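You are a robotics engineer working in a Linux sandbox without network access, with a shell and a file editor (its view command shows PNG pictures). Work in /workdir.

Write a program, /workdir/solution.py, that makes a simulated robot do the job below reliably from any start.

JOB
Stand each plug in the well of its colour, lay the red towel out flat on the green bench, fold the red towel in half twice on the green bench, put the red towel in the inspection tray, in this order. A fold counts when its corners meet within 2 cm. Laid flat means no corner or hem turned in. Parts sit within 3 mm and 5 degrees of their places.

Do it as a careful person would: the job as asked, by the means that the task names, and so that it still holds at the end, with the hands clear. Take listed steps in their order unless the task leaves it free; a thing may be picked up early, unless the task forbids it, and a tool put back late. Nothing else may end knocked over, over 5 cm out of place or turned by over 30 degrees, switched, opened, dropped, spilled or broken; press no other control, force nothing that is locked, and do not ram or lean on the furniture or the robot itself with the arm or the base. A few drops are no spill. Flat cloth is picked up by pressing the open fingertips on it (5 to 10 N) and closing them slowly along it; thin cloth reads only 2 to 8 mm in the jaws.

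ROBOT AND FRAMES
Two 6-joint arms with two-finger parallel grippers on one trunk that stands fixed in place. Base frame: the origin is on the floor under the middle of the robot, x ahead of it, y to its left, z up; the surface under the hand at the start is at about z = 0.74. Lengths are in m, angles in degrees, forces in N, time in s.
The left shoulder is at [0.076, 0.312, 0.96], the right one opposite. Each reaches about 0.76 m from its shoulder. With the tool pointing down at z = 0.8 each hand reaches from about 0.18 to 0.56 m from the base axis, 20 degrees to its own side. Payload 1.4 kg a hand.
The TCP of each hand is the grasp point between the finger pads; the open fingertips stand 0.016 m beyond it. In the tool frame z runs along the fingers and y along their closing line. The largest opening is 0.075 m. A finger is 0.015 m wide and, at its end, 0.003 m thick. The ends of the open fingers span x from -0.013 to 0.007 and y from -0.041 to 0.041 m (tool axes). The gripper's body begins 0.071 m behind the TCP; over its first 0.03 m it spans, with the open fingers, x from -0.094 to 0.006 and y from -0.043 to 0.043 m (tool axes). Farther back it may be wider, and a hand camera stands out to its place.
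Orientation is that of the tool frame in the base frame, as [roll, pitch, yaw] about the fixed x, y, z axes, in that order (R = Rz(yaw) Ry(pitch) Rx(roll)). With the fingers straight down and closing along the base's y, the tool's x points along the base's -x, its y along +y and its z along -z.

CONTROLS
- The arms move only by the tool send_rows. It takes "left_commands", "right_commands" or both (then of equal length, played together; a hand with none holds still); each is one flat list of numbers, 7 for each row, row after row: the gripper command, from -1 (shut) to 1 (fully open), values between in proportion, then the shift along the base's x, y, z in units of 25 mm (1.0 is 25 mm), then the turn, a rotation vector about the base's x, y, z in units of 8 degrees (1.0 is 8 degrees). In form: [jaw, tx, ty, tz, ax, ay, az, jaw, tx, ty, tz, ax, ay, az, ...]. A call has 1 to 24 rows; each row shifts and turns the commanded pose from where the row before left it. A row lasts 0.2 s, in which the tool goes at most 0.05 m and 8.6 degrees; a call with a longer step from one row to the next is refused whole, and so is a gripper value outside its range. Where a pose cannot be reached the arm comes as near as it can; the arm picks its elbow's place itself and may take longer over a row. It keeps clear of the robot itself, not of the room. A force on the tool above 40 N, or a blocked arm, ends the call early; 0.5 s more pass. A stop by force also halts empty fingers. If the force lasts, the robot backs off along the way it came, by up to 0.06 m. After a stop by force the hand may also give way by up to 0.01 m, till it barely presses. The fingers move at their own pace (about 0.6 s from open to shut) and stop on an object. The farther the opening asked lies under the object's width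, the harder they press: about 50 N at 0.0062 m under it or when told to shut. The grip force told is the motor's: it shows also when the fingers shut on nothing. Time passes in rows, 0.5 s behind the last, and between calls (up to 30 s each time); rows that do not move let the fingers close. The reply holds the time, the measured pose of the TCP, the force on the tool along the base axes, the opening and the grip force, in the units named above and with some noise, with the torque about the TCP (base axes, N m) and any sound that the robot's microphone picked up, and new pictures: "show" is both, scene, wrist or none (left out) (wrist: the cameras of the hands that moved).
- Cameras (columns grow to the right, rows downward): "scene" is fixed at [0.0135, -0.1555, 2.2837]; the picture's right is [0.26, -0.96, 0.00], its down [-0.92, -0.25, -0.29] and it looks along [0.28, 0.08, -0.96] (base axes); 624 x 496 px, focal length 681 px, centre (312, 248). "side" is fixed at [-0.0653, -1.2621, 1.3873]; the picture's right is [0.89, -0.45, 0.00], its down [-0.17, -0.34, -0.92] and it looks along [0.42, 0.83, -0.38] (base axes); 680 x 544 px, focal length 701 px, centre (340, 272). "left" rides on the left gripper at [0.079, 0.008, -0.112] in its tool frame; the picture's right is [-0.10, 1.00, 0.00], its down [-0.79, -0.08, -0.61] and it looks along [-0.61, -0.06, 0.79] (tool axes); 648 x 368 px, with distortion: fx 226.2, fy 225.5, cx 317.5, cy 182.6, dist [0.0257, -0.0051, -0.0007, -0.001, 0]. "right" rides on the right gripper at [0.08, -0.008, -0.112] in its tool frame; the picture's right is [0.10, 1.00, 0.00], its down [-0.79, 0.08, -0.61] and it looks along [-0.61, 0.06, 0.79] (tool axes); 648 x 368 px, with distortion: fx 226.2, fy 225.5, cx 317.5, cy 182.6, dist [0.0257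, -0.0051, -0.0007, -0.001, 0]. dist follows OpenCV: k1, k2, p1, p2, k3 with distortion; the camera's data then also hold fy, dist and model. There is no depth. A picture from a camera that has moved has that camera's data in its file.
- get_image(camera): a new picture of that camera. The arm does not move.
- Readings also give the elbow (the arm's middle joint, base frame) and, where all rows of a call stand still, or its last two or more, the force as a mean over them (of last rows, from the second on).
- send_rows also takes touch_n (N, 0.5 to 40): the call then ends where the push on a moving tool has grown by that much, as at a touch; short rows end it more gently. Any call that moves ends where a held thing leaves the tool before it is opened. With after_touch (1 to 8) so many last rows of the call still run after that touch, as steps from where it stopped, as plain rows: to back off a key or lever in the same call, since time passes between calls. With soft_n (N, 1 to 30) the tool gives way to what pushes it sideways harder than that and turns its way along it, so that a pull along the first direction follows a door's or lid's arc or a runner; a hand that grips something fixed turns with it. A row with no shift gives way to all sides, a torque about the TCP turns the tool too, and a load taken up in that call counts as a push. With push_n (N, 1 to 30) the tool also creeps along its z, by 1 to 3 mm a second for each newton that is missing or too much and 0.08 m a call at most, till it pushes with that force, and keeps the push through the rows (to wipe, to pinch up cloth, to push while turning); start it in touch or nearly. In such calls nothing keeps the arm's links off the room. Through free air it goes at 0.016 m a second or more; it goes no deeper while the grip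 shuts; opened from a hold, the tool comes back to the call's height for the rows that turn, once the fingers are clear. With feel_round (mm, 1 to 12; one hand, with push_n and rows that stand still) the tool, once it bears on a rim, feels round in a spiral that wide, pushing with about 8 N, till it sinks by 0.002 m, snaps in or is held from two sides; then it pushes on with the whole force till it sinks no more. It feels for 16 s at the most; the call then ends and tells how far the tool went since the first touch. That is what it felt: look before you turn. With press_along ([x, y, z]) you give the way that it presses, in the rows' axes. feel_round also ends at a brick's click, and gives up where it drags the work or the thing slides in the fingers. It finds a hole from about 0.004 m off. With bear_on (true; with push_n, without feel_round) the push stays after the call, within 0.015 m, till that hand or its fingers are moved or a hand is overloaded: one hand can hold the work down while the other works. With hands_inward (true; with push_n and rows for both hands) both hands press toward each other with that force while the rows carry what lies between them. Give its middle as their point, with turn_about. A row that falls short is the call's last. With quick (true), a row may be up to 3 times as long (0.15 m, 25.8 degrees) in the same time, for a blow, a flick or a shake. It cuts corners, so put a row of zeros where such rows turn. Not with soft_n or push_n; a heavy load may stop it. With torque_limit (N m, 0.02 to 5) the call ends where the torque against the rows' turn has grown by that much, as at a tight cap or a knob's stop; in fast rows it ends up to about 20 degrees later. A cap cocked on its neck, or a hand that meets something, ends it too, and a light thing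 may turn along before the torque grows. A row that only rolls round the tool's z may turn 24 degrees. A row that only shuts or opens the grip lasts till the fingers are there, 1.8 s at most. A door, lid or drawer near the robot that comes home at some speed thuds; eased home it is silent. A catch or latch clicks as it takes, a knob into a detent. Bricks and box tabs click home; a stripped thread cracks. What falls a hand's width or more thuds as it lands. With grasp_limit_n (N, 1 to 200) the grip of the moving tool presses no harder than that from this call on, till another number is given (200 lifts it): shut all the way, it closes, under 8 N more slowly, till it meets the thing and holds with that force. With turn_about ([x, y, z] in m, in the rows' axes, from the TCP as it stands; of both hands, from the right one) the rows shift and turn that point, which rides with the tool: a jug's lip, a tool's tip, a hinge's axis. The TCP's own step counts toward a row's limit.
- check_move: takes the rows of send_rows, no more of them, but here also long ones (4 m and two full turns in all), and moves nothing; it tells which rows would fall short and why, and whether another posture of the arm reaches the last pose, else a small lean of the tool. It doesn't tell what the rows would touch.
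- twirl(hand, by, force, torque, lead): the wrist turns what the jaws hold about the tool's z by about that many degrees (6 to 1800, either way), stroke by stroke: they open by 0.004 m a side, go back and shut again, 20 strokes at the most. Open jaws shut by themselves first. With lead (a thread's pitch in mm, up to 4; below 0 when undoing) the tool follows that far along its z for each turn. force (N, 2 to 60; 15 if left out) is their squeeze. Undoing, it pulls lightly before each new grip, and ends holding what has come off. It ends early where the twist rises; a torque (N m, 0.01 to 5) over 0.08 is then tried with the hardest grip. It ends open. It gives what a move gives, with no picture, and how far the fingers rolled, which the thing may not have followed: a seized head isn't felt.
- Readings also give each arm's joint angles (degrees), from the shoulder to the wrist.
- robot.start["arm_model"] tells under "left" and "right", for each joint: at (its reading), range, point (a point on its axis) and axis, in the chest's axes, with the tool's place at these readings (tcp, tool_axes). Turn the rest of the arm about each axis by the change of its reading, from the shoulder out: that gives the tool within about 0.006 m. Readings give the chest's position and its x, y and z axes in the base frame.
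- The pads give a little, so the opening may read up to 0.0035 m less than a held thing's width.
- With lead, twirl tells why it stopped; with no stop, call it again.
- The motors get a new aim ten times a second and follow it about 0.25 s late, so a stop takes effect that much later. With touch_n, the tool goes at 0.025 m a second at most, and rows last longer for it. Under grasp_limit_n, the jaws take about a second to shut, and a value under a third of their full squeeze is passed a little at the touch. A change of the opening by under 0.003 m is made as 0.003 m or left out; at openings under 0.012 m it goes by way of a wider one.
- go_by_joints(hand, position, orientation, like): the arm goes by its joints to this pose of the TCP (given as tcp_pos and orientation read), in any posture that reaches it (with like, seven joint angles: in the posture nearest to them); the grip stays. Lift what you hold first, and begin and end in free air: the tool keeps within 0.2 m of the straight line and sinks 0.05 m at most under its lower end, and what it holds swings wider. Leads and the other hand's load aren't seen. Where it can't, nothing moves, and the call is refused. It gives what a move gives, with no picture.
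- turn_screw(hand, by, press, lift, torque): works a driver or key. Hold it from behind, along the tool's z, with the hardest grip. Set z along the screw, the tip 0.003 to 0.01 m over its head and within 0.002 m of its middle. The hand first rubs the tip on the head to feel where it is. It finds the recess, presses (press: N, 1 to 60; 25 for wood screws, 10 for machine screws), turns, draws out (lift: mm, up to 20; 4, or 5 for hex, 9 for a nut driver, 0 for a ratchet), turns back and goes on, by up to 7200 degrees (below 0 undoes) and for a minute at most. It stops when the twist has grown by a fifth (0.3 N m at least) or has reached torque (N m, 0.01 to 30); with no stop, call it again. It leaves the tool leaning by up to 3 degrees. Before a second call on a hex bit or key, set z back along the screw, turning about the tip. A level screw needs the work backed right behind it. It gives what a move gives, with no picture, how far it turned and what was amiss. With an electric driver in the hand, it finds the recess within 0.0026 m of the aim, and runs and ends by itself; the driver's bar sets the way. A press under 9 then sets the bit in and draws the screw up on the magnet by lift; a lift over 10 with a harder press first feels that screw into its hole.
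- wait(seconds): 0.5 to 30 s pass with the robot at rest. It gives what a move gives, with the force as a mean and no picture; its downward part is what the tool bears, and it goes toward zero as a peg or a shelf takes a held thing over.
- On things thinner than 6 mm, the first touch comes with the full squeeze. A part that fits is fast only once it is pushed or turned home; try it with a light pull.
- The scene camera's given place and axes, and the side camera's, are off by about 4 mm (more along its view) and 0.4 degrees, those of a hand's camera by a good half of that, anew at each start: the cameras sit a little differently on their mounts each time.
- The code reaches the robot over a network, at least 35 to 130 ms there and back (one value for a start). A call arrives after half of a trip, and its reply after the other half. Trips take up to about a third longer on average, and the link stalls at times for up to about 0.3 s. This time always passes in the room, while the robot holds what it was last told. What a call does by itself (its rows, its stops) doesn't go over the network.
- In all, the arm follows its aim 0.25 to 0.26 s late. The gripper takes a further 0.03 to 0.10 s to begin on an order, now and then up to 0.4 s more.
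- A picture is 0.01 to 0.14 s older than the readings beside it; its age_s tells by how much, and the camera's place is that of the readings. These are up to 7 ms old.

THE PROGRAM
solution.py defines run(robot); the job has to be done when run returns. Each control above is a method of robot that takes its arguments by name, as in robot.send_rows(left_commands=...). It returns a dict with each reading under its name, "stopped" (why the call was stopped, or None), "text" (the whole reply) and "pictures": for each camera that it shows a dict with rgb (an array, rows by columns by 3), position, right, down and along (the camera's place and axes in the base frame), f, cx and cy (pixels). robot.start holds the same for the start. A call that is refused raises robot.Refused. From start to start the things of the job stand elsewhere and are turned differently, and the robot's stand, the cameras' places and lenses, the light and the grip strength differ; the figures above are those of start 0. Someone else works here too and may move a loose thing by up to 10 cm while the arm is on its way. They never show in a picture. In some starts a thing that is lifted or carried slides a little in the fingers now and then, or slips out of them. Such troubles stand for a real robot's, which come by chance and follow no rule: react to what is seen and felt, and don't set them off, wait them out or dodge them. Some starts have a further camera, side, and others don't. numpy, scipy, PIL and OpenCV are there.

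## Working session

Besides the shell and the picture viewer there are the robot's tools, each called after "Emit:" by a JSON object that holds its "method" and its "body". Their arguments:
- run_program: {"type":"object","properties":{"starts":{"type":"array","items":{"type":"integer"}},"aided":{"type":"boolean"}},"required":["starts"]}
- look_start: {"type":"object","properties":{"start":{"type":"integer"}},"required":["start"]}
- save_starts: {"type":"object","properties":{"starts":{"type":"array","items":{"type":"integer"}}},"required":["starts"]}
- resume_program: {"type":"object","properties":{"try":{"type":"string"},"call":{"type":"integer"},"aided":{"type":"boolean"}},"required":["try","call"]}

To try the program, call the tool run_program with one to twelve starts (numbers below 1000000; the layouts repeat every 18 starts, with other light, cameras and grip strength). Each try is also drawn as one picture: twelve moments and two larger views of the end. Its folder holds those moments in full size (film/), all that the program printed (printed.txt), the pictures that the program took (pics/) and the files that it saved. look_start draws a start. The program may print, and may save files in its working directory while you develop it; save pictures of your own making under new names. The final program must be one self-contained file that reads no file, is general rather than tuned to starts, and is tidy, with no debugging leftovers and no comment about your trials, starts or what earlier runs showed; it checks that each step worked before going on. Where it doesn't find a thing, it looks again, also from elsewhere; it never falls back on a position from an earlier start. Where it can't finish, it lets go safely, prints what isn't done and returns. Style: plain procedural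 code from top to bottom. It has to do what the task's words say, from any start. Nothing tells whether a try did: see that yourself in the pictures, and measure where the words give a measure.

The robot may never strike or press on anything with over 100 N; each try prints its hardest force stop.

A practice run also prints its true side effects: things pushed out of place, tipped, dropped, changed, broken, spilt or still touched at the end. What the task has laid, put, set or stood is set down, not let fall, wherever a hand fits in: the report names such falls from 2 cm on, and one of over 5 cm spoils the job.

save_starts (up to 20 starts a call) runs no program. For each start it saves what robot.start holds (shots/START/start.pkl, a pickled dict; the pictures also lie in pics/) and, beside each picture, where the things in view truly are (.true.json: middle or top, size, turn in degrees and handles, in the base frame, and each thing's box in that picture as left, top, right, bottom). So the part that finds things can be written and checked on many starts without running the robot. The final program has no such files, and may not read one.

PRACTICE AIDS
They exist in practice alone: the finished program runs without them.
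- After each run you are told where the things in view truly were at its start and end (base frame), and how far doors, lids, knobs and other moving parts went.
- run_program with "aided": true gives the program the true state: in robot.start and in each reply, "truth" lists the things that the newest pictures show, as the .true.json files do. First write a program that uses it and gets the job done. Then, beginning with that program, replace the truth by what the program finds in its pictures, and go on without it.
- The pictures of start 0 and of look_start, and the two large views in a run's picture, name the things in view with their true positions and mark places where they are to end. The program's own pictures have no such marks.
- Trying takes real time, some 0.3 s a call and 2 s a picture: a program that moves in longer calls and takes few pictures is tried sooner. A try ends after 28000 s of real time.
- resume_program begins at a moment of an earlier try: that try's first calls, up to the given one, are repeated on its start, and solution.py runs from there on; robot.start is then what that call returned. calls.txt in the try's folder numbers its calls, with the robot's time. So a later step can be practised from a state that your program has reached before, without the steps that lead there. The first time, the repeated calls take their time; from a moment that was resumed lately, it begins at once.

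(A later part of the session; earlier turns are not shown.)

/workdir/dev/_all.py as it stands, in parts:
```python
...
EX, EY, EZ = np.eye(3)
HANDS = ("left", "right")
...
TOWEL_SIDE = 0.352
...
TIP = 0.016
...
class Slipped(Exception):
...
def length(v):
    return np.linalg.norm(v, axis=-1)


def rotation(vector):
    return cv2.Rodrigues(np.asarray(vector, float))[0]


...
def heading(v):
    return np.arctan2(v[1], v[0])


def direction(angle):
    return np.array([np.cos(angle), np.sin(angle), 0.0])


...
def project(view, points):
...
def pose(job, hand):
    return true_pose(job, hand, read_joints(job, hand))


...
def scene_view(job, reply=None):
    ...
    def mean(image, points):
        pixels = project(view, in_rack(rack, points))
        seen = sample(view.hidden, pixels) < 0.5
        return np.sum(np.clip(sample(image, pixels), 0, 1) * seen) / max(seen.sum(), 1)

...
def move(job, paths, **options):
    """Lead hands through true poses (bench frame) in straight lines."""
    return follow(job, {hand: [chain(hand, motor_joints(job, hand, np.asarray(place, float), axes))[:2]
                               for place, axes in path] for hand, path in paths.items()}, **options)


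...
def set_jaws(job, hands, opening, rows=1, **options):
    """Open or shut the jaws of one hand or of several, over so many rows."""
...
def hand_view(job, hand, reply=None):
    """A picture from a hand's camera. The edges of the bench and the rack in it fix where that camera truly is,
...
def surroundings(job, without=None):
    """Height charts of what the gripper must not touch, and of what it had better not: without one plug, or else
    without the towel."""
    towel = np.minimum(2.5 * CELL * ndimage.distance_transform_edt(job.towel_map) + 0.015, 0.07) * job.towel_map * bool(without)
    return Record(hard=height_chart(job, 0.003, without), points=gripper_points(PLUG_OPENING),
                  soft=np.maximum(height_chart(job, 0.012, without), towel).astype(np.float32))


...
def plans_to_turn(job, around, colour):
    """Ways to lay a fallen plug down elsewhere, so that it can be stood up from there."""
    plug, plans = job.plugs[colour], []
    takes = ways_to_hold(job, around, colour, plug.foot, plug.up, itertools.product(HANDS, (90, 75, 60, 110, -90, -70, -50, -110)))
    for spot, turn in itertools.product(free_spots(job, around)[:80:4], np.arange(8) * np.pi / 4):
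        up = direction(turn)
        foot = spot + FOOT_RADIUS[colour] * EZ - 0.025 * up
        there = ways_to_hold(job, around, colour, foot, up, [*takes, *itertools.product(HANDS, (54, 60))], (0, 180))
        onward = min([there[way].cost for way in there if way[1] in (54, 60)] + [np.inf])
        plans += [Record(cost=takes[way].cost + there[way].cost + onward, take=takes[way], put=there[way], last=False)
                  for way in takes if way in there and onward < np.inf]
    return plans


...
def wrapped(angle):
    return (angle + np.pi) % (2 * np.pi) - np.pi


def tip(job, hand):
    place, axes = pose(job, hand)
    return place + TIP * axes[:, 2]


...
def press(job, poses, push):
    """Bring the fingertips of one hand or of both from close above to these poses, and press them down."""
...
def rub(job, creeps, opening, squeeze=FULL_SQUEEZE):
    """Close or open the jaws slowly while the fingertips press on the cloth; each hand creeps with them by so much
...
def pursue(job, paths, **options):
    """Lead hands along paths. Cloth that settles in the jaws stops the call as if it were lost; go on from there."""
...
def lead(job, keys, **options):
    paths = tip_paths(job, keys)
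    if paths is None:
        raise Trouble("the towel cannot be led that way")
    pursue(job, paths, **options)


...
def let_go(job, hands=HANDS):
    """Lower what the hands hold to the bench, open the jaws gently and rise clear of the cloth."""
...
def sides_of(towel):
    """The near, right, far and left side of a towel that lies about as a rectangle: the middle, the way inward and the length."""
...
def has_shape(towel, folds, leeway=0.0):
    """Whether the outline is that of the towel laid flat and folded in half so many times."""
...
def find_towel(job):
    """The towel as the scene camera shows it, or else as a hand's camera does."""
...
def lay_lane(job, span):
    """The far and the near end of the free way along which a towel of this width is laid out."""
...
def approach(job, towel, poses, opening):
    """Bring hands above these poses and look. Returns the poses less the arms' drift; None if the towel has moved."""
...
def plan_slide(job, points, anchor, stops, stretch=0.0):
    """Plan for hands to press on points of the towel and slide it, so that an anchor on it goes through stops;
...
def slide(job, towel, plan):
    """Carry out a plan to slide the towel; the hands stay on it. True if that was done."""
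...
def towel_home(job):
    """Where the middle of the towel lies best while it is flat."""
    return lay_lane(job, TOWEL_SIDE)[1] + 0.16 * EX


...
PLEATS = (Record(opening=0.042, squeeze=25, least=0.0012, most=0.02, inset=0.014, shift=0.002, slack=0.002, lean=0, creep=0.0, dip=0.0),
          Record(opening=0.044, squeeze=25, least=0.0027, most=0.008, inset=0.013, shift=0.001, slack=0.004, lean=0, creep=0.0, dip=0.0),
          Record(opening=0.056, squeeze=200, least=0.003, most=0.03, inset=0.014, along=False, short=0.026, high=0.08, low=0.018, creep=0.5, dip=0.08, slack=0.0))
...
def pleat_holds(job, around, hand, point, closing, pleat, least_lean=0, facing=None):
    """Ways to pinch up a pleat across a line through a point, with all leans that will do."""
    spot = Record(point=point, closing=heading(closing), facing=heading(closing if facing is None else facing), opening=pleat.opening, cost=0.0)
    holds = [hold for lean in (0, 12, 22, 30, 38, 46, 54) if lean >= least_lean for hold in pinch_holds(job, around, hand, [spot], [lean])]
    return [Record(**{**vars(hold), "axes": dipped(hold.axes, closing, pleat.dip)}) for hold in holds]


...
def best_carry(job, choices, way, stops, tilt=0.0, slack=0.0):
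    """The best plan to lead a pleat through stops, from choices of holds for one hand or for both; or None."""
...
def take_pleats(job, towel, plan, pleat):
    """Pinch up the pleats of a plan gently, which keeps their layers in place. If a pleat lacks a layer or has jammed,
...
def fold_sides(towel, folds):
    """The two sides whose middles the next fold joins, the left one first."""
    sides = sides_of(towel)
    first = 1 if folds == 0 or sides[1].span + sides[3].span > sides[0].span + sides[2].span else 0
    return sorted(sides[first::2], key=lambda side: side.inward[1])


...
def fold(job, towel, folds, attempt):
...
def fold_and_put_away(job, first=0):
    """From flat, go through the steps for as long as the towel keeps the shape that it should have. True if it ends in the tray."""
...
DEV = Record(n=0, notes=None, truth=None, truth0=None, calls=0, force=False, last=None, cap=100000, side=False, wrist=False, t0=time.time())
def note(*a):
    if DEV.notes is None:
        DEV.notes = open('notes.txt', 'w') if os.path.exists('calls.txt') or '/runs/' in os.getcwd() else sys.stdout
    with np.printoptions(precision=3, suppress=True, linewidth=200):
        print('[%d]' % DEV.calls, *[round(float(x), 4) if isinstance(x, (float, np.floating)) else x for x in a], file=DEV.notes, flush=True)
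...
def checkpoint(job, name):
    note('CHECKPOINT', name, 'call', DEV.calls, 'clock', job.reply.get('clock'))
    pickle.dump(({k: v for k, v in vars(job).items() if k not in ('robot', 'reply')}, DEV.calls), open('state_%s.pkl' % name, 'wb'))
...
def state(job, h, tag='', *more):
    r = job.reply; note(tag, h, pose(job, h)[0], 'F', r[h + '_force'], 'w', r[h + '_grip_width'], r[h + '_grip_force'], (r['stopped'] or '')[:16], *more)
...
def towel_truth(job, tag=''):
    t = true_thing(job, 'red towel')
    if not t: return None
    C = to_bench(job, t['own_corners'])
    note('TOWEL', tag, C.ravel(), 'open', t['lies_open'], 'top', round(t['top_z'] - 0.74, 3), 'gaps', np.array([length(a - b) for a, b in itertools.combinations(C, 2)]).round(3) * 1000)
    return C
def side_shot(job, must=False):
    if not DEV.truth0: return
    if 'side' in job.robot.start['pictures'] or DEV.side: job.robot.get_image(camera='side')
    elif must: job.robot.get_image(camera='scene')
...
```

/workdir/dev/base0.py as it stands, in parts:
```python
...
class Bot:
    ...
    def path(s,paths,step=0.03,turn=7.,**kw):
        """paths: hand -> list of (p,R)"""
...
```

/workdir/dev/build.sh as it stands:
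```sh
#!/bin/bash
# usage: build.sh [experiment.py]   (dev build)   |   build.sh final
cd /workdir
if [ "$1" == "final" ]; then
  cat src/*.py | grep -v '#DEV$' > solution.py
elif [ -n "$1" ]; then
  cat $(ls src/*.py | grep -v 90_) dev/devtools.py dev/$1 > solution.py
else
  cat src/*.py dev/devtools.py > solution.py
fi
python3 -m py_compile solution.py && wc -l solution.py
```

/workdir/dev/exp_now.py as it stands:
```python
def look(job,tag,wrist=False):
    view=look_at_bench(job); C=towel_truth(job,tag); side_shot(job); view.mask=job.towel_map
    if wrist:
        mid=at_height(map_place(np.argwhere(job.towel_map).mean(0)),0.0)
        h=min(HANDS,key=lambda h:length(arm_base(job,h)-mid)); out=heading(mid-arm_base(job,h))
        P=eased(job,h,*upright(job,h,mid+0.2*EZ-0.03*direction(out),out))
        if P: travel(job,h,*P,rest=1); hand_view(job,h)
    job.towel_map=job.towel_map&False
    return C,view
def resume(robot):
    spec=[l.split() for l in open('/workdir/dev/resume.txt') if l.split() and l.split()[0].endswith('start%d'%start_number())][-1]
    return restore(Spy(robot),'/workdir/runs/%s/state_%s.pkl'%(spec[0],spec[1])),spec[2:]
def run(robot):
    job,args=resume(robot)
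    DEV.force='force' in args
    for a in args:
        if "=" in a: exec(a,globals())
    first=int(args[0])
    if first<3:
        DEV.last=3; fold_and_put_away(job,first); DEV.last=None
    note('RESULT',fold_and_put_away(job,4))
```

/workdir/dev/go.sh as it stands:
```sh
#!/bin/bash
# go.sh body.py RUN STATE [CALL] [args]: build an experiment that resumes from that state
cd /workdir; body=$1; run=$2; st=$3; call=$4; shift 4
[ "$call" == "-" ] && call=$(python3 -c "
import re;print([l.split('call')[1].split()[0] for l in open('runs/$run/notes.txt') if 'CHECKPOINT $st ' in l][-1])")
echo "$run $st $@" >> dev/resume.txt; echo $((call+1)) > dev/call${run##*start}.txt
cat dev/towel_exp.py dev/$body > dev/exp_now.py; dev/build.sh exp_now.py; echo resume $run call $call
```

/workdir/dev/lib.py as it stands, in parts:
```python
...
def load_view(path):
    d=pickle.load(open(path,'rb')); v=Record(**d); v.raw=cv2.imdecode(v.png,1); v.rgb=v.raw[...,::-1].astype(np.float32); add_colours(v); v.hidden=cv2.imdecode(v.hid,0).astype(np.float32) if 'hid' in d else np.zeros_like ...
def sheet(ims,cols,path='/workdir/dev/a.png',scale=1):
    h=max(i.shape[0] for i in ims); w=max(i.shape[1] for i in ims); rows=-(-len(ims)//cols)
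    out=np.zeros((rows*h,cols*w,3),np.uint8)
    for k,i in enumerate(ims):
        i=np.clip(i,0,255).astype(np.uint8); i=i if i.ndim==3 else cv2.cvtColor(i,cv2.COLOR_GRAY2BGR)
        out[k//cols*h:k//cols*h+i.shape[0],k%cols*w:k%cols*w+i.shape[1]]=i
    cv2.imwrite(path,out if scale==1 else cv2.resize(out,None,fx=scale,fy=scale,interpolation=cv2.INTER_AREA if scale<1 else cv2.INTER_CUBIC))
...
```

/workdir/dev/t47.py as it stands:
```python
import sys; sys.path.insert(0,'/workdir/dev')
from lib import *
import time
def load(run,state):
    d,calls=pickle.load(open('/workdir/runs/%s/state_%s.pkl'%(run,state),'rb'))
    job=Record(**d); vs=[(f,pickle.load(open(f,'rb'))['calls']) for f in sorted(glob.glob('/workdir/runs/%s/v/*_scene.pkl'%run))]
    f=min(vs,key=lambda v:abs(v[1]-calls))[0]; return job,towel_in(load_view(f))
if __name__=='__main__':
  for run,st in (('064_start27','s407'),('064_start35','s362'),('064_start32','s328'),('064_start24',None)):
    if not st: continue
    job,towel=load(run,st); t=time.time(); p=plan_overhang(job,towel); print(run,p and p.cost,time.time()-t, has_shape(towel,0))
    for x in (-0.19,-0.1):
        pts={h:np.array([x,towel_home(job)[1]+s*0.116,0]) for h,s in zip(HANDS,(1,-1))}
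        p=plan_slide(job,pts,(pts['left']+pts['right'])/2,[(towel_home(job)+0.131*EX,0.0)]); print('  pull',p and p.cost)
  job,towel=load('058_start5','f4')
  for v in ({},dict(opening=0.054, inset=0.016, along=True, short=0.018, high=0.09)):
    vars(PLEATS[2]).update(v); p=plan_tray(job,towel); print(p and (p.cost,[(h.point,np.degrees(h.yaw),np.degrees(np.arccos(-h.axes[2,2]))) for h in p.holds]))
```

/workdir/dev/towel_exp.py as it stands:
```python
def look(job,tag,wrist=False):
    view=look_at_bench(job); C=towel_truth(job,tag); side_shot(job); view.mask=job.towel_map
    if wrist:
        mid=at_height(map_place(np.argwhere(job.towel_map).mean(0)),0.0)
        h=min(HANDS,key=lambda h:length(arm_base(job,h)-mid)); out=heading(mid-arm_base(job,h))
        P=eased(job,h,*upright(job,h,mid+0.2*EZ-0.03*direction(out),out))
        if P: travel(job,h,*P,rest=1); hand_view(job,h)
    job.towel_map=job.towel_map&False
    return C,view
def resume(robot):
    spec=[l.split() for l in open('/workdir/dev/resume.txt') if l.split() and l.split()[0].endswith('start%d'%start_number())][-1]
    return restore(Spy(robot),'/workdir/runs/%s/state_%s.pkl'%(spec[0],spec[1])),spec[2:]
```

View /workdir/dev/a.png

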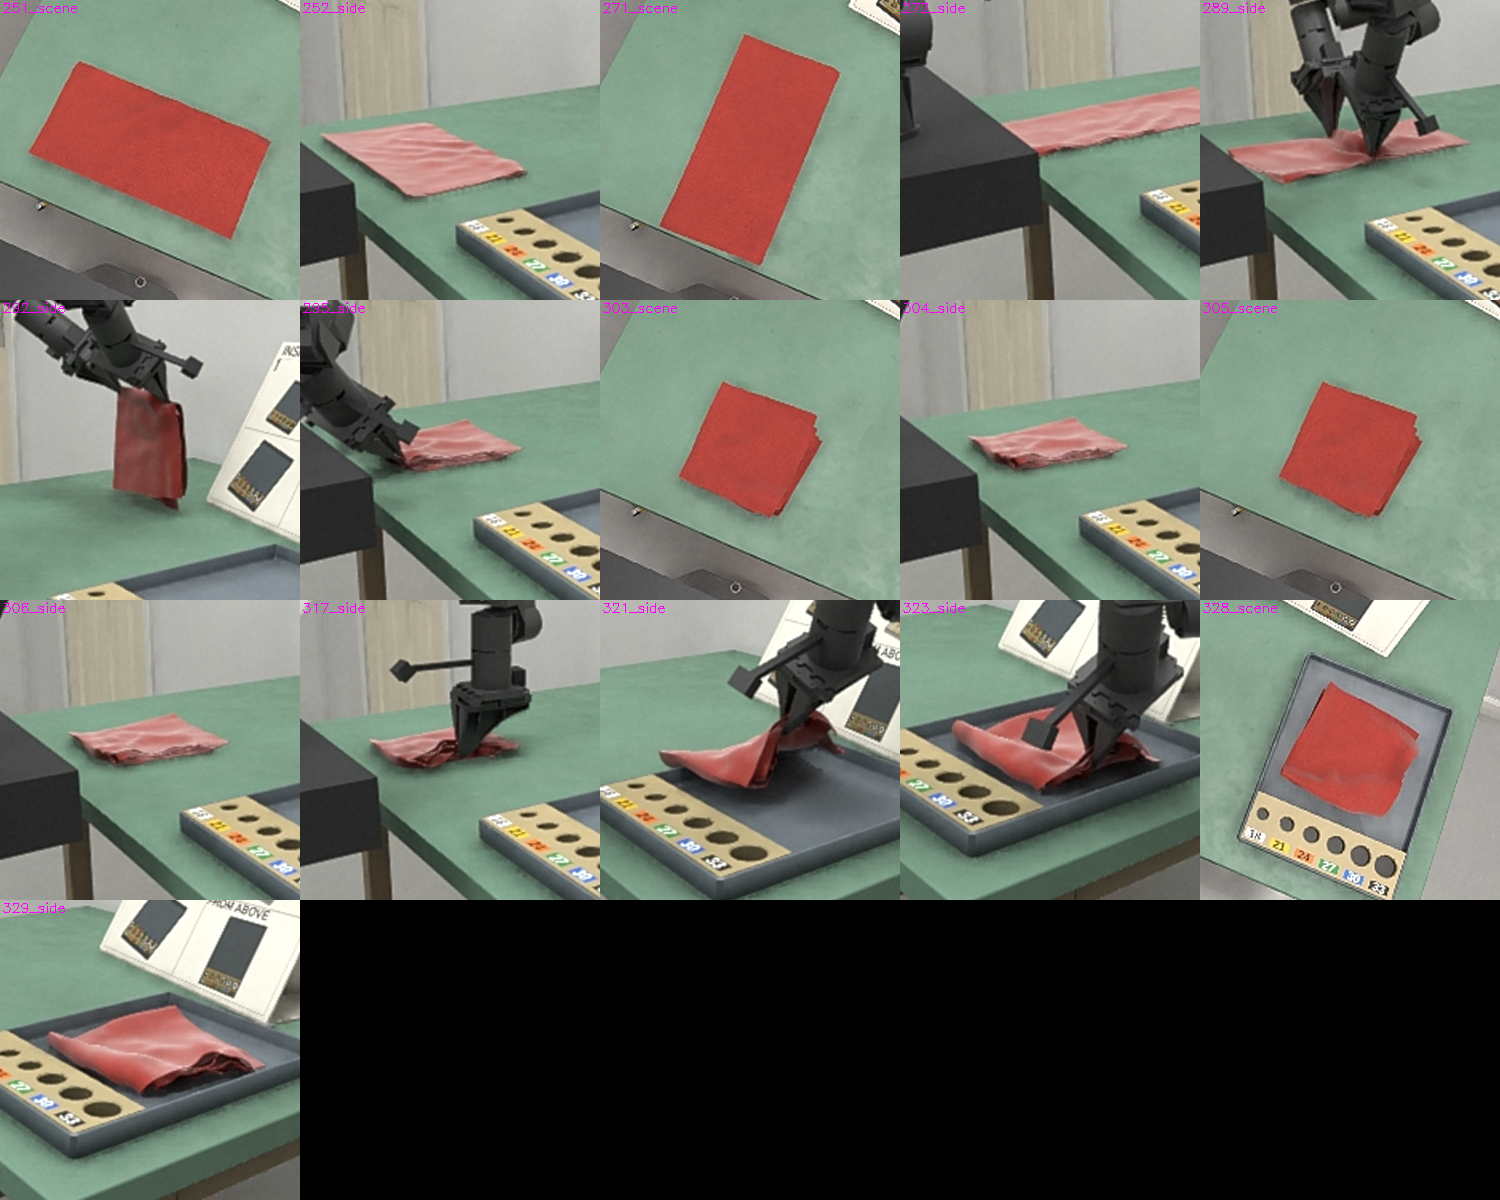

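```bash
cd /workdir && cat > dev/f2.py <<'E'
import re,glob,sys,numpy as np
for d in sorted(glob.glob('runs/0[5-9]*')+glob.glob('runs/1*')):
    if d[5:8]<(sys.argv[1] if len(sys.argv)>1 else '055'): continue
    try: L=open(d+'/notes.txt').read().split('\n')
    except: continue
    var=[l for l in L if 'VARIANT' in l]; op=re.findall(r"'opening': ([\d.]+)",var[0])[1] if var else '?'
    for i,l in enumerate(L):
        if re.match(r'\[\d+\] FOLD 1',l):
            pre=[x for x in L[:i] if 'TOWEL look' in x]
            g0=np.array(re.findall(r'\[([^\]]*)\]',pre[-1])[2].split(),float)[[0,5]] if pre else ''
            leans=re.findall(r'\), -?\d+, (\d+)\)',l); out=[]
            for m in L[i+1:]:
                if 'pinched' in m: out.append('p%s%.1f'%(m.split()[2][0],float(m.split(' w ')[1].split()[0])*1e3))
                elif 'carried ' in m and ' w ' in m and len(out)<6: out.append('c%s%.1f'%(m.split()[2][0],float(m.split(' w ')[1].split()[0])*1e3))
                elif 'TOWEL look' in m:
                    v=re.findall(r'\[([^\]]*)\]',m); C=np.array(v[1].split(),float).reshape(4,3)*1e3; C-=C.mean(0)
                    out.append('g'+','.join(x[:-1] for x in v[2].split())+(' x%s y%s'%(C[:,0].round().astype(int),C[:,1].round().astype(int)) if abs(C).max()<60 else '')); break
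            print(d[5:],op,g0,'lean',leans,' '.join(out))
E
python3 dev/f2.py | cut -c1-200; grep -n "" dev/resume.txt | tail -25 | cut -c1-200
```

```text
056_start5 ? [9. 8.] lean ['30', '38'] g9,354,351,355,352,8
056_start5 ? [9. 8.] lean ['30', '38'] g9,354,351,355,352,8
056_start5 ? [9. 8.] lean ['30', '38'] 
057_start5 ? [9. 8.] lean ['30', '38'] pl8.8 pr10.4 pl62.2 pr61.7 pl4.6 pr4.8
058_start5 ? [9. 8.] lean ['22', '38'] pl4.3 pr8.8 pl62.1 pr61.7 pl3.9 pr3.7 g31,14,14,37,43,11 x[-6 10  4 -6] y[  0  26 -10 -14]
061_start5 ? [9. 8.] lean ['38', '12'] pl1.5 pr2.6 cl1.5 cr2.6 cl1.4 cr2.6 g28,47,23,40,14,52 x[ -4  -8  30 -18] y[-19   8  14  -2]
063_start5 ? [9. 8.] lean ['22', '46'] pl5.1 pr4.4 cl4.1 cr4.1 cl4.1 cr4.3 g18,15,10,4,10,9 x[-3  3  4 -4] y[-10   7   3   0]
38:039_start5 f2 slide=34 rev=1
39:039_start5 f2 ang=0
40:039_start5 f2 kind=pleat sh=9 inl=16 inr=24 op=60 push=8 lay=low ws=36,18,10,5 wrist=1
41:039_start5 f2 2 force
42:039_start5 f2 2 force
43:039_start5 f2 49,5.7,4.5,8 72,5.7,4.5,8 49,9,4.5,8 72,9,4.5,8 49,2.5,4.5,8 72,2.5,4.5,8 49,0,4.5,8 72,0,4.5,8
44:039_start5 f2 2 force
45:039_start5 f2 2 force
46:039_start5 f2 2 force
47:039_start5 f2 
48:039_start5 f2 
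49:039_start5 f2 2 force DEV.last=3
50:039_start5 f2 2 force DEV.last=3
51:039_start5 f2 
52:039_start5 f2 2 force DEV.last=3
53:058_start5 f4 4 force
54:065_start41 s147 2
55:065_start41 s147 130
56:065_start41 s147 130
57:065_start41 s147 130
58:068_start41 s181 0 force DEV.last=3 DEV.wrist=True
59:068_start41 s181 0 force DEV.last=3 DEV.wrist=True
60:068_start41 s181 0 force
61:068_start41 s181 0 force
62:068_start41 s181 0 forceTraceback (most recent call last):
  File "/workdir/dev/f2.py", line 6, in <module>
    var=[l for l in L if 'VARIANT' in l]; op=re.findall(r"'opening': ([\d.]+)",var[0])[1] if var else '?'
                                             ~~~~~~~~~~~~~~~~~~~~~~~~~~~~~~~~~~~~~~~~~^^^
IndexError: list index out of range
```

```bash
cd /workdir && sed -i "s/\[1\] if var else '?'/[1] if var and \"'opening'\" in var[0] else '?'/" dev/f2.py && python3 dev/f2.py 064 | cut -c1-200
```

```text
064_start23 ? [354. 353.] lean ['30', '30'] pl4.3 pr4.0 cl4.3 cr3.6 cl4.3 cr3.6 g94,74,89,131,147,17
064_start26 ? [344. 357.] lean ['30', '22'] pl3.8 pr10.8 pl53.5 pr53.5 pl3.8 pr11.1 pl53.7 pr54.0 pl4.1 pr3.5 pl53.7 pr54.3 pl3.8 pr3.5 pl53.5 pr54.3 pl3.8 pr4.1 g18,32,46,31,42,15 x[ 19   3  -4 -17] 
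065_start36 0.054 [338. 350.] lean ['22', '38'] pl5.8 pr12.6 cl3.9 cr11.4 cl3.9 cr11.6 g80,146,119,107,100,35
065_start42 0.054 [13.  9.] lean ['30', '30'] pl4.2 pr12.6 cl4.2 cr12.4 cl4.2 cr12.4 g81,85,9,63,82,91 x[ -3 -24  38 -11] y[-37  40  37 -40]
069_start41 ? [40. 52.] lean ['13', '13'] pl2.2 pr2.2 cl2.2 cr1.9 cl2.2 cr1.9 g112,131,64,46,126,121
070_start41 ? [29. 47.] lean ['22', '38'] pl4.7 pr6.2 cl4.3 cr3.1 cl4.3 cr3.1 g18,21,39,3,39,40 x[ 14   2   0 -15] y[  0 -11 -13  24]
071_start41 ? [5. 4.] lean ['22', '38'] pl4.0 pr4.0 cl4.0 cr4.0 cl4.0 cr4.0 g20,30,21,10,2,9 x[ 14  -2 -10  -2] y[10 -1 -8 -2]
072_start57 0.044 [352. 353.] lean ['22', '30'] pl2.8 pr3.1 pl43.4 pr43.7 g346,342,4,15,347,342
072_start57 0.044 [346. 342.] lean ['22', '30'] pl3.4 pr10.9 pl51.2 pr51.2 g325,319,4,16,322,316
072_start57 0.044 [325. 316.] lean ['22', '30'] pl4.0 pr4.3 cl3.7 cr4.0 cl3.7 cr4.0 g9,21,23,13,20,15 x[  8   6  -2 -12] y[ 8  2 -6 -3]
072_start60 0.072 [ 9. 16.] lean ['12', '38'] pl3.4 pr3.5 cl3.4 cr3.5 cl3.4 cr3.5 g34,14,5,32,36,10 x[ 10 -19  -1   9] y[  1 -17   9   6]
072_start61 0.044 [352. 353.] lean ['22', '38'] pl2.8 pr2.5 pl44.3 pr44.0 g344,348,30,29,343,344
072_start61 0.044 [344. 344.] lean ['22', '38'] pl3.4 pr2.5 pl50.8 pr51.2 g342,341,29,32,340,336
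072_start61 0.044 [342. 336.] lean ['22', '38'] pl3.1 pr3.1 cl3.1 cr3.1 cl3.1 cr3.1 g74,144,150,152,151,14
072_start65 0.044 [4. 7.] lean ['22', '30'] pl3.5 pr4.0 cl3.5 cr3.7 cl3.5 cr3.7 g11,16,14,6,10,10 x[-8  0  6  4] y[-4  2  4 -2]
073_start41 ? [5. 5.] lean ['30', '30'] pl3.4 pr3.1 cl3.4 cr2.8 cl3.4 cr2.8 g24,45,38,22,15,8 x[ 23   1 -14 -11] y[ 13   4 -12  -5]
```

```bash
cd /workdir && cat > dev/t13_body.py <<'E'
Z=Record(opening=0.040, depth=0.024, side=0.022, squeeze=200, dip=0.06, creep=0.5, least=0.0015, most=0.02, slack=0.002, tilt=0.0, low=0.018, ahead=0.0, graze=0.13, home=0.008, tray=False, wide=0.03, extra=0.02)
def plan_turn(job, towel):
    ends = fold_sides(towel, 0)
    points = {hand: end.tip + 0.06 * end.inward for hand, end in zip(HANDS, ends)}
    square, middle = wrapped(np.pi / 2 - heading(ends[0].tip - ends[1].tip)), (ends[0].tip + ends[1].tip) / 2
    plans = (plan_slide(job, points, middle, [(towel_home(job) + Z.home * EX, square - turn)]) for turn in np.radians([90, 75, 60]))
    return next(filter(None, plans), None)
def zfold(job,towel):
    around,near=surroundings(job),sides_of(towel)[0]
    aside=np.cross(EZ,near.inward)*(near.span/2-Z.side)
    choices=list(itertools.product(*(pleat_holds(job,around,hand,near.tip+s*aside+(Z.depth-Z.opening/2)*near.inward,near.inward,Z) for hand,s in zip(HANDS,(1,-1)))))
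    L=TOWEL_SIDE-Z.depth; x0=lay_lane(job,0.2)[1][0]+0.01; y=towel_home(job)[1]
    xe=x0+Z.graze-0.045
    stops=[np.array([x,y,z]) for x,z in ((x0,L+0.03),(x0,L+0.006),(x0+Z.graze,L-0.016),(xe+0.176+Z.extra,L-0.176+0.01))]
    plan=best_carry(job,choices,-EX,stops,0.0,Z.slack)
    note('ZPLAN',plan and (plan.cost,[(h.point,round(np.degrees(wrapped(h.yaw))),round(np.degrees(np.arccos(min(1,-h.axes[2,2]))))) for h in plan.holds]))
    if not take_pleats(job,towel,plan,Z): return
    heights=np.array([place[2]+TIP*axes[2,2] for place,axes in plan.paths['left']])
    top=np.flatnonzero(heights>heights.max()-0.002)[-1]+1
    for part,rest in ((slice(0,top),5),(slice(top,None),1)):
        pursue(job,{h:plan.paths[h][part] for h in HANDS},speed=0.10 if rest>1 else 0.08,rest=rest)
        [state(job,h,'  carried',tip(job,h)) for h in HANDS]; side_shot(job,True); C=towel_truth(job,'carried')
    scene_view(job); [hand_view(job,h) for h in HANDS]
    free=C[np.argsort(C[:,2])[:2]].mean(0); note('free',free)
    span=length(tip(job,'left')-tip(job,'right'))
    keys={}
    for h,s in zip(HANDS,(0,1)):
        axes=rotation(np.cross(EZ,-EX)*Z.tilt)@plan.keys[h][-1][1]
        end=np.array([free[0]+Z.depth+Z.ahead,free[1]+Z.side+(1-s)*span,Z.low])
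        keys[h]=[(end+np.array([0.09,0,0.09]),axes),(end+np.array([0.02,0,0.012]),axes),(end,axes)]
    lead(job,keys,speed=0.08,rest=2)
    [state(job,h,'  carried',tip(job,h)) for h in HANDS]; side_shot(job,True); towel_truth(job,'carried')
    set_jaws(job,HANDS,Z.wide,rows=3)
    side_shot(job,True); towel_truth(job,'opened')
    ends={h:pose(job,h) for h in HANDS}
    move(job,{h:[(p+0.08*EZ,a)] for h,(p,a) in ends.items()},speed=0.06)
def run(robot):
    job,args=resume(robot)
    DEV.force=True
    for a in args:
        if "=" in a: exec(a,globals())
    note('Z',vars(Z))
    towel=find_towel(job); slide(job,towel,plan_turn(job,towel)); let_go(job)
    towel=find_towel(job); has_shape(towel,1); zfold(job,towel); let_go(job)
    towel=find_towel(job); has_shape(towel,2); checkpoint(job,'q')
    if Z.tray: note('RESULT',fold_and_put_away(job,4))
E
dev/go.sh t13_body.py 073_start41 f1 - && head -3 runs/073_start41/calls.txt; grep -n "CHECKPOINT" runs/073_start41/notes.txt; wc -l runs/073_start41/calls.txt; sed -n '208,216p' runs/073_start41/calls.txt | cut -c1-150; cat dev/lib.py | head -30
```

```text
2598 solution.py
resume 073_start41 call 212
1 0.1 s get_image
2 3.2 s send_rows
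3 3.2 s get_image
2:[184] CHECKPOINT f0 call 184 clock 333.1
18:[212] CHECKPOINT f1 call 212 clock 386.7
28:[231] CHECKPOINT f2 call 231 clock 423.4
45:[261] CHECKPOINT end call 261 clock 488.9
49:[263] CHECKPOINT f4 call 263 clock 488.9
60:[285] CHECKPOINT end call 285 clock 525.4
285 runs/073_start41/calls.txt
208 378.6 s send_rows
209 381.6 s send_rows
210 386.7 s send_rows
211 386.8 s get_image
212 387.0 s get_image
213 389.6 s send_rows
214 390.8 s send_rows
215 390.9 s get_image
216 395.6 s send_rows
import glob, os
_src=''.join(open(f).read() for f in sorted(glob.glob('/workdir/src/*.py')))+open('/workdir/dev/devtools.py').read()
open('/workdir/dev/_all.py','w').write(_src)
from _all import *
import _all, json
np.set_printoptions(suppress=True,linewidth=200,precision=3)
def load_view(path):
    d=pickle.load(open(path,'rb')); v=Record(**d); v.raw=cv2.imdecode(v.png,1); v.rgb=v.raw[...,::-1].astype(np.float32); add_colours(v); v.hidden=cv2.imdecode(v.hid,0).astype(np.float32) if 'hid' in d else np.zeros_like(v.light); v.job=Record(rack=d.get('rack'),leaflet=d.get('leaflet') and Record(**d['leaflet']),frame=v.frame,origin=v.origin); return v
def sheet(ims,cols,path='/workdir/dev/a.png',scale=1):
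    h=max(i.shape[0] for i in ims); w=max(i.shape[1] for i in ims); rows=-(-len(ims)//cols)
    out=np.zeros((rows*h,cols*w,3),np.uint8)
    for k,i in enumerate(ims):
        i=np.clip(i,0,255).astype(np.uint8); i=i if i.ndim==3 else cv2.cvtColor(i,cv2.COLOR_GRAY2BGR)
        out[k//cols*h:k//cols*h+i.shape[0],k%cols*w:k%cols*w+i.shape[1]]=i
    cv2.imwrite(path,out if scale==1 else cv2.resize(out,None,fx=scale,fy=scale,interpolation=cv2.INTER_AREA if scale<1 else cv2.INTER_CUBIC))
def dots(im,uv,col=(255,0,255),r=1):
    for u in np.reshape(uv,(-1,2)):
        if np.all(np.abs(u)<5000): cv2.circle(im,(int(round(u[0])),int(round(u[1]))),r,col,-1)
class FakeRobot:
    def __init__(s,pics): s.pics=pics
    def get_image(s,camera): return {'pictures':s.pics}
```

```bash
cd /workdir && cat > dev/t60.py <<'E'
import sys; sys.path.insert(0,'/workdir/dev')
from t47 import *
import _all
src=open('/workdir/dev/t13_body.py').read()
exec(src[:src.index('def run')].replace('if not take_pleats(job,towel,plan,Z): return','return plan'),vars(_all))
for run,st in (('073_start41','f2'),('065_start42','f2'),('065_start36','f2'),('039_start5','f2'),('064_start23','f2'),('072_start60','f2'),('072_start57','f2')):
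    job,towel=load(run,st); near=sides_of(towel)[0]; d=-0.327-near.tip[0]
    towel.outline=towel.outline+d*EX; towel.points=towel.points+d*EX; towel.middle=towel.middle+d*EX
    t=time.time(); p=_all.zfold(job,towel); print(run,near.tip,towel_home(job),lay_lane(job,0.2),p and [[round(np.degrees(np.arcsin(a[0,2]))) for _,a in p.paths[h][::3]] for h in HANDS],time.time()-t)
E
python3 dev/t60.py 2>&1 | cut -c1-330
```

```text
[0] ZPLAN (np.float64(13.612340430828784), [(array([-0.326,  0.235,  0.   ]), -88, 46), (array([-0.32 ,  0.106,  0.   ]), 92, 38)])
073_start41 [-0.341  0.17   0.   ] [-0.155  0.175  0.   ] (array([0.075, 0.175, 0.   ]), array([-0.315,  0.175,  0.   ])) [[4, 4, 4, 4, 4, 2, 2, 2, 3, 4], [1, 1, 1, 1, 1, 3, 3, 3, 5, 7]] 0.5150601863861084
[0] ZPLAN None
065_start42 [-0.325  0.079  0.   ] [-0.14   0.083  0.   ] (array([0.07 , 0.083, 0.   ]), array([-0.3  ,  0.083,  0.   ])) None 0.3469247817993164
[0] ZPLAN None
065_start36 [-0.339  0.052  0.   ] [-0.155  0.061  0.   ] (array([0.075, 0.033, 0.   ]), array([-0.315,  0.033,  0.   ])) None 0.36335158348083496
[0] ZPLAN (np.float64(14.893957439811171), [(array([-0.321,  0.252,  0.   ]), -91, 46), (array([-0.325,  0.124,  0.   ]), 89, 46)])
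039_start5 [-0.347  0.188  0.   ] [-0.155  0.186  0.   ] (array([0.075, 0.186, 0.   ]), array([-0.315,  0.186,  0.   ])) [[1, 1, 1, 1, 1, 2, 2, 2, 3, 4], [3, 3, 3, 3, 3, 2, 2, 2, 3, 4]] 0.5133800506591797
[0] ZPLAN None
064_start23 [-0.342  0.17   0.   ] [-0.155  0.176  0.   ] (array([0.075, 0.176, 0.   ]), array([-0.315,  0.176,  0.   ])) None 0.4228205680847168
[0] ZPLAN None
072_start60 [-0.321  0.081  0.   ] [-0.14   0.073  0.   ] (array([0.07 , 0.073, 0.   ]), array([-0.3  ,  0.073,  0.   ])) None 0.4103271961212158
[0] ZPLAN None
072_start57 [-0.31   0.054  0.   ] [-0.155  0.061  0.   ] (array([0.055, 0.025, 0.   ]), array([-0.315,  0.025,  0.   ])) None 0.37883925437927246
```

```bash
cd /workdir && cat > dev/t14_body.py <<'E'
Z=Record(home=-0.01,turn=True,lift=True,push=8,stage=[0.030,0.018],tray=False)
def plan_turn(job, towel):
    ends = fold_sides(towel, 0)
    points = {hand: end.tip + 0.06 * end.inward for hand, end in zip(HANDS, ends)}
    square, middle = wrapped(np.pi / 2 - heading(ends[0].tip - ends[1].tip)), (ends[0].tip + ends[1].tip) / 2
    plans = (plan_slide(job, points, middle, [(towel_home(job) + Z.home * EX, square - turn)]) for turn in np.radians([90, 75, 60]))
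    return next(filter(None, plans), None)
def shot(job,tag):
    hand_view(job,'right'); side_shot(job,True); towel_truth(job,tag); [state(job,h,'  at',tip(job,h)) for h in HANDS]
def take_pleats(job, towel, plan, pleat):
    global FIRM_PUSH
    poses = approach(job, towel, plan.starts, pleat.opening)
    creeps = {hold.hand: pleat.creep * direction(hold.closing) for hold in plan.holds}
    note('aim',{h:p+TIP*a[:,2] for h,(p,a) in poses.items()})
    FIRM_PUSH=Z.push
    press(job, poses, FIRM_PUSH); shot(job,'pressed')
    for w in Z.stage:
        rub(job, creeps, w, pleat.squeeze); shot(job,'stage')
    rub(job, creeps, 0.0, pleat.squeeze); shot(job,'pleat')
    FIRM_PUSH=8
    return Z.lift
def run(robot):
    job,args=resume(robot)
    DEV.force=True
    for a in args:
        if "=" in a: exec(a,globals())
    note('Z',vars(Z),vars(PLEATS[1]))
    if Z.turn:
        towel=find_towel(job); slide(job,towel,plan_turn(job,towel)); let_go(job)
    towel=find_towel(job); has_shape(towel,1)
    if fold(job,towel,1,0):
        let_go(job); towel=find_towel(job); has_shape(towel,2); checkpoint(job,'q')
        if Z.tray: note('RESULT',fold_and_put_away(job,4))
E
dev/go.sh t14_body.py 073_start41 f2 - Z.turn=False
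```

```text
2585 solution.py
resume 073_start41 call 231
```

Emit:
{"method": "resume_program", "body": {"try": "073_start41", "call": 231, "aided": true}}

```text
start 41: the program ran to its end; ended at 485 s after 43 calls; force stops 0; side effects: kt white on the floor; kt yellow on the floor; kt orange on the floor; kt green on the floor; kt blue on the floor; kt black on the floor; picture: runs/074_start41/film.png
truly, at the start (base frame, m): white setting plug middle [0.359, 0.187, 0.768], turned -33.0 degrees; yellow setting plug middle [0.316, 0.2, 0.768], turned -112.0 degrees; orange setting plug middle [0.542, 0.149, 0.768], turned 27.0 degrees; green setting plug middle [0.463, 0.13, 0.768], turned -95.0 degrees; blue setting plug middle [0.477, 0.247, 0.768], turned -91.0 degrees; black setting plug middle [0.356, 0.131, 0.768], turned -125.0 degrees; red towel middle [0.462, -0.087, 0.76], its own corners [[0.484, -0.096, 0.741], [0.523, -0.2, 0.755], [0.392, -0.033, 0.741], [0.467, 0.024, 0.741]], 21% lying open; green bench top [0.598, -0.18, 0.74], turned -90.0 degrees; inspection tray top [0.497, -0.47, 0.744], turned -90.0 degrees; inspection tray middle [0.458, -0.47, 0.752], turned -90.0 degrees
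truly, at the end (base frame, m): yellow setting plug middle [0.302, 0.302, 0.01], turned 57.0 degrees; red towel middle [0.412, 0.008, 0.749], its own corners [[0.518, -0.034, 0.744], [0.485, -0.083, 0.741], [0.468, -0.105, 0.749], [0.44, -0.024, 0.741]], 29% lying open; green bench top [0.598, -0.18, 0.74], turned -90.0 degrees; inspection tray top [0.497, -0.47, 0.744], turned -90.0 degrees; inspection tray middle [0.458, -0.47, 0.752], turned -90.0 degrees
```

```bash
cd /workdir; cut -c1-200 runs/074_start41/notes.txt | tail -42; cat > dev/wc.py <<'E'
# wc.py cols RUN... : tight crops of the right wrist views round the fingertips
import sys,glob,pickle,cv2,numpy as np
sys.path.insert(0,'/workdir/dev')
from lib import *
cols=int(sys.argv[1]); ims=[]
for a in sys.argv[2:]:
    a=a.split(':'); cam=a[1] if len(a)>1 else 'right'
    for f in sorted(glob.glob('/workdir/runs/%s*/v/*_%s.pkl'%(a[0],cam)))[int(a[2]) if len(a)>2 else 0:]:
        v=load_view(f); p,ax=v.tool; c=project(v,p+TIP*ax[:,2])
        i=cv2.getRectSubPix(v.raw,(150,110),(float(c[0]),float(c[1])+5)); i=cv2.resize(i,None,fx=2.6,fy=2.6,interpolation=cv2.INTER_CUBIC)
        i=np.clip(255*(i/255.)**0.8,0,255).astype(np.uint8); cv2.putText(i,'%s %d'%(a[0],v.calls),(2,14),0,0.5,(255,255,255),1); ims.append(i)
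sheet(ims,min(cols,len(ims)))
E
python3 dev/wc.py 4 074:right:1
```

```text
[232] Z {'home': -0.01, 'turn': False, 'lift': True, 'push': 8, 'stage': [0.03, 0.018], 'tray': False} {'opening': 0.044, 'squeeze': 25, 'least': 0.0027, 'most': 0.008, 'inset': 0.013, 'shift': 0.001,
[233] TOWEL look [ 0.016  0.098  0.001  0.014  0.093  0.001 -0.34   0.085  0.001 -0.335  0.083  0.001] open 0.51 top 0.01 gaps [  5. 356. 351. 354. 349.   5.]
[234] SHAPE 1 0.499 [172.793 176.169 352.943 355.936] 5.8857
[234] FOLD 1 (np.float64(7.202624785651858), [(array([-0.165,  0.251,  0.   ]), -88, 30), (array([-0.161,  0.103,  0.   ]), 92, 30)])
[237] view left agree 50 surprise 0.2 [ 0.251 -0.142  0.009] [0.146 0.071 0.017]
[237]   wrong 0.0
[240] view right agree 52 surprise 1.0 [-0.51   0.014  0.22 ] [-0.213  0.128  0.088]
[240]   wrong 0.0
[240] aim {'left': array([-0.165,  0.246,  0.003]), 'right': array([-0.16 ,  0.108,  0.003])}
[250] view right agree 30 surprise 0.2 [-0.167 -0.016  0.356] [-0.069  0.041 -0.004]
[251] TOWEL pressed [ 0.015  0.097  0.001  0.012  0.092  0.001 -0.337  0.083  0.001 -0.332  0.082  0.001] open 0.5 top 0.01 gaps [  6. 352. 347. 349. 344.   5.]
[251]   at left [-0.165  0.252  0.018] F [-0.5, 0.8, 10.1] w 0.0434 0.0  [-0.164  0.244  0.004]
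[251]   at right [-0.161  0.101  0.019] F [-3.6, -1.2, 9.8] w 0.0428 0.1  [-0.161  0.109  0.005]
[252] pinched left [-0.164  0.25   0.018] F [0.3, 1.2, 9.9] w 0.0298 1.0  [-0.164  0.242  0.004]
[252] pinched right [-0.159  0.103  0.019] F [-1.8, -2.0, 9.8] w 0.0295 1.5  [-0.159  0.111  0.005]
[253] view right agree 38 surprise 0.0 [-0.079 -0.013  0.261] [-0.015  0.007 -0.007]
[254] TOWEL stage [ 0.012  0.098  0.001  0.008  0.094  0.001 -0.326  0.079  0.001 -0.321  0.078  0.001] open 0.48 top 0.016 gaps [  6. 339. 334. 334. 329.   5.]
[254]   at left [-0.164  0.25   0.018] F [0.3, 1.2, 9.9] w 0.0298 1.0  [-0.164  0.242  0.004]
[254]   at right [-0.159  0.103  0.019] F [-1.8, -2.0, 9.8] w 0.0295 1.5  [-0.159  0.111  0.005]
[255] pinched left [-0.164  0.249  0.018] F [-1.6, 2.5, 9.8] w 0.0164 0.8  [-0.163  0.24   0.004]
[255] pinched right [-0.158  0.104  0.019] F [-2.1, -1.8, 10.0] w 0.0167 1.3  [-0.158  0.112  0.005]
[256] view right agree 57 surprise 0.1 [-0.044  0.017  0.314] [-0.014 -0.045 -0.016]
[257] TOWEL stage [ 0.008  0.099  0.001  0.004  0.095  0.002 -0.317  0.077  0.001 -0.312  0.076  0.001] open 0.47 top 0.025 gaps [  6. 326. 321. 322. 317.   5.]
[257]   at left [-0.164  0.249  0.018] F [-1.6, 2.5, 9.8] w 0.0164 0.8  [-0.163  0.24   0.004]
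[257]   at right [-0.158  0.104  0.019] F [-2.1, -1.8, 10.0] w 0.0167 1.3  [-0.158  0.112  0.005]
[258] pinched left [-0.163  0.248  0.018] F [0.0, 1.0, 11.3] w 0.0037 26.8  [-0.163  0.24   0.004]
[258] pinched right [-0.158  0.105  0.019] F [-0.3, -1.3, 11.5] w 0.0025 23.7  [-0.158  0.113  0.005]
[259] view right agree 59 surprise 0.2 [-0.073 -0.001  0.479] [ 0.047 -0.018 -0.011]
[260] TOWEL pleat [ 0.005  0.098  0.001  0.     0.094  0.002 -0.3    0.073  0.001 -0.307  0.076  0.002] open 0.45 top 0.028 gaps [  6. 306. 313. 301. 308.   8.]
[260]   at left [-0.163  0.248  0.018] F [0.0, 1.0, 11.3] w 0.0037 26.8  [-0.163  0.24   0.004]
[260]   at right [-0.158  0.105  0.019] F [-0.3, -1.3, 11.5] w 0.0025 23.7  [-0.158  0.113  0.005]
[262]   carried left [0.028 0.251 0.193] F [-3.1, 0.5, 0.6] w 0.0034 25.1  [0.038 0.243 0.183] -38.5516
[262]   carried right [0.027 0.1   0.192] F [-0.3, -0.1, 1.2] w 0.0025 23.6  [0.037 0.108 0.182] -38.6828
[263] TOWEL carried [ 0.016  0.149  0.001  0.047  0.094  0.028  0.031  0.082  0.03  -0.018  0.146  0.001] open 0.1 top 0.194 gaps [69. 75. 34. 20. 88. 86.]
[265]   carried left [-0.282  0.243  0.024] F [1.3, 0.9, 0.4] w 0.0034 25.4  [-0.273  0.236  0.013] -34.4107
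[265]   carried right [-0.283  0.106  0.024] F [0.6, 0.4, -1.8] w 0.0025 22.8  [-0.274  0.113  0.013] -34.0053
[266] TOWEL carried [-0.08   0.146  0.005 -0.114  0.098  0.001 -0.13   0.075  0.01  -0.158  0.156  0.001] open 0.28 top 0.034 gaps [59. 87. 79. 29. 73. 86.]
[273] TOWEL look [-0.08   0.146  0.004 -0.113  0.097  0.001 -0.13   0.075  0.009 -0.158  0.156  0.001] open 0.29 top 0.033 gaps [59. 87. 79. 29. 74. 86.]
[274] SHAPE 2 0.274 [177.096 177.177 190.658 196.926] 20.0201
[274] CHECKPOINT q call 274 clock 485.1
```

View /workdir/dev/a.png

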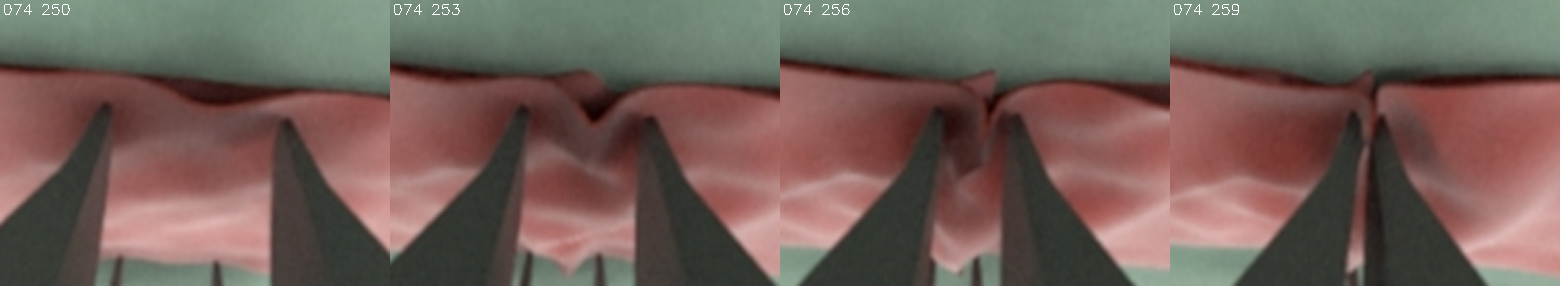

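```bash
cd /workdir && ls -t dev/*.py | head -70 | tr '\n' ' '; echo; cat dev/resume.txt | cut -c1-150 | head -42; ls dev/src_0950 dev/src_1005
```

```text
dev/_all.py dev/wc.py dev/exp_now.py dev/t14_body.py dev/t60.py dev/t13_body.py dev/f2.py dev/t12_body.py dev/fl.py dev/variants.py dev/batch_tail.py dev/76_G_version.py dev/t52.py dev/t51.py dev/devtools.py dev/76_pleat_version.py dev/t50.py dev/t49_body.py dev/t48_body.py dev/lays.py dev/wv.py dev/t47.py dev/lk.py dev/t17_body.py dev/t46.py dev/t41.py dev/zr.py dev/t16_body.py dev/t11_body.py dev/t15_body.py dev/t45.py dev/t44.py dev/t43.py dev/t42.py dev/t40.py dev/t10_body.py dev/t9_body.py dev/wr.py dev/t8_body.py dev/t37.py dev/t39.py dev/t38.py dev/t5_body.py dev/t7_body.py dev/t36.py dev/ends.py dev/all_body.py dev/t35.py dev/t34.py dev/t6_body.py dev/t33.py dev/exp_t5.py dev/t32.py dev/exp_t4.py dev/t4_body.py dev/tw.py dev/exp_t3.py dev/t3_body.py dev/towel_exp.py dev/t31.py dev/pics.py dev/exp_t2.py dev/t30.py dev/t29.py dev/t28.py dev/t27.py dev/t26.py dev/exp_p3.py dev/t25.py dev/t24.py 
008_start0 plugs
008_start14 plugs
014_start0 s3 3
015_start0 end 2
014_start0 s1 2
017_start0 end 2 03 03
018_start0 s1 pegS edge edge0 strad tip acr edge15 tip15
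008_start14 plugs 
008_start14 plugs 
021_start14 s1 f1 one,1,0
021_start14 s1 f1 f2
022_start6 s2 f1 f2
022_start6 s2 opening=0.026 f1 shift=0.006 deep=0.018 wide=0.056 creep=0.8 dip=0.06 f2
021_start14 s1 deep=0.005 wide=0.030 shift=0.008 f1 deep=0.010 wide=0.040 shift=0.006 dip=0.07 f2
025_start6 f1 layers
022_start5 s1 hem1 hem2
022_start6 s2 f1 f2 tray
022_start5 s1 hover,0.002,0.05
022_start5 s1 hover,0.005,0.06
022_start5 s1 pinned,2,15
022_start5 s1 pinned,2,15
022_start5 s1 spreadjaw,3,1,0.145,0.0
022_start5 s1 comb,4,0.11,0.05
035_start5 comb0 roll=30 f1 comb f2
036_start5 f1 twist open2=0.06 g2
036_start5 f1 1 force
038_start5 f2 2 force
039_start5 f2 kind=pleat
039_start5 f2 kind=pleat
039_start5 f2 kind=edge op=40 inl=28 inr=32 sh=8 wipe=0
039_start5 f2 kind=edge op=40 inl=28 inr=32 sh=8 wipe=0 out=25 extra=6
039_start5 f2 kind=pleat sh=9 inl=16 inr=24
039_start5 f2 kind=pleat sh=9 inl=16 inr=24 op=60 push=10 lay=low
039_start5 f2 kind=pleat sh=9 inl=16 inr=24 op=42 push=8 lay=low go=220 wipe=15
039_start5 f2 kind=pleat sh=9 inl=16 inr=24 op=60 push=10 lay=brush
039_start5 f2 short=30
039_start5 f2 short=30 slide=18 rev=1 inl=10 inr=16
039_start5 f2 slide=34 rev=1
039_start5 f2 ang=0
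039_start5 f2 kind=pleat sh=9 inl=16 inr=24 op=60 push=8 lay=low ws=36,18,10,5 wrist=1
039_start5 f2 2 force
039_start5 f2 2 force
dev/src_0950:
00_head.py
10_geometry.py
20_arm.py
30_views.py
40_motion.py
50_calibrate.py
55_handles.py
60_plugs.py
62_plug_moves.py
70_cloth_moves.py
72_outline.py
74_spread.py
75_slide.py
76_fold.py

dev/src_1005:
00_head.py
10_geometry.py
20_arm.py
30_views.py
40_motion.py
50_calibrate.py
55_handles.py
60_plugs.py
62_plug_moves.py
70_cloth_moves.py
72_outline.py
74_spread.py
75_slide.py
76_fold.py
```

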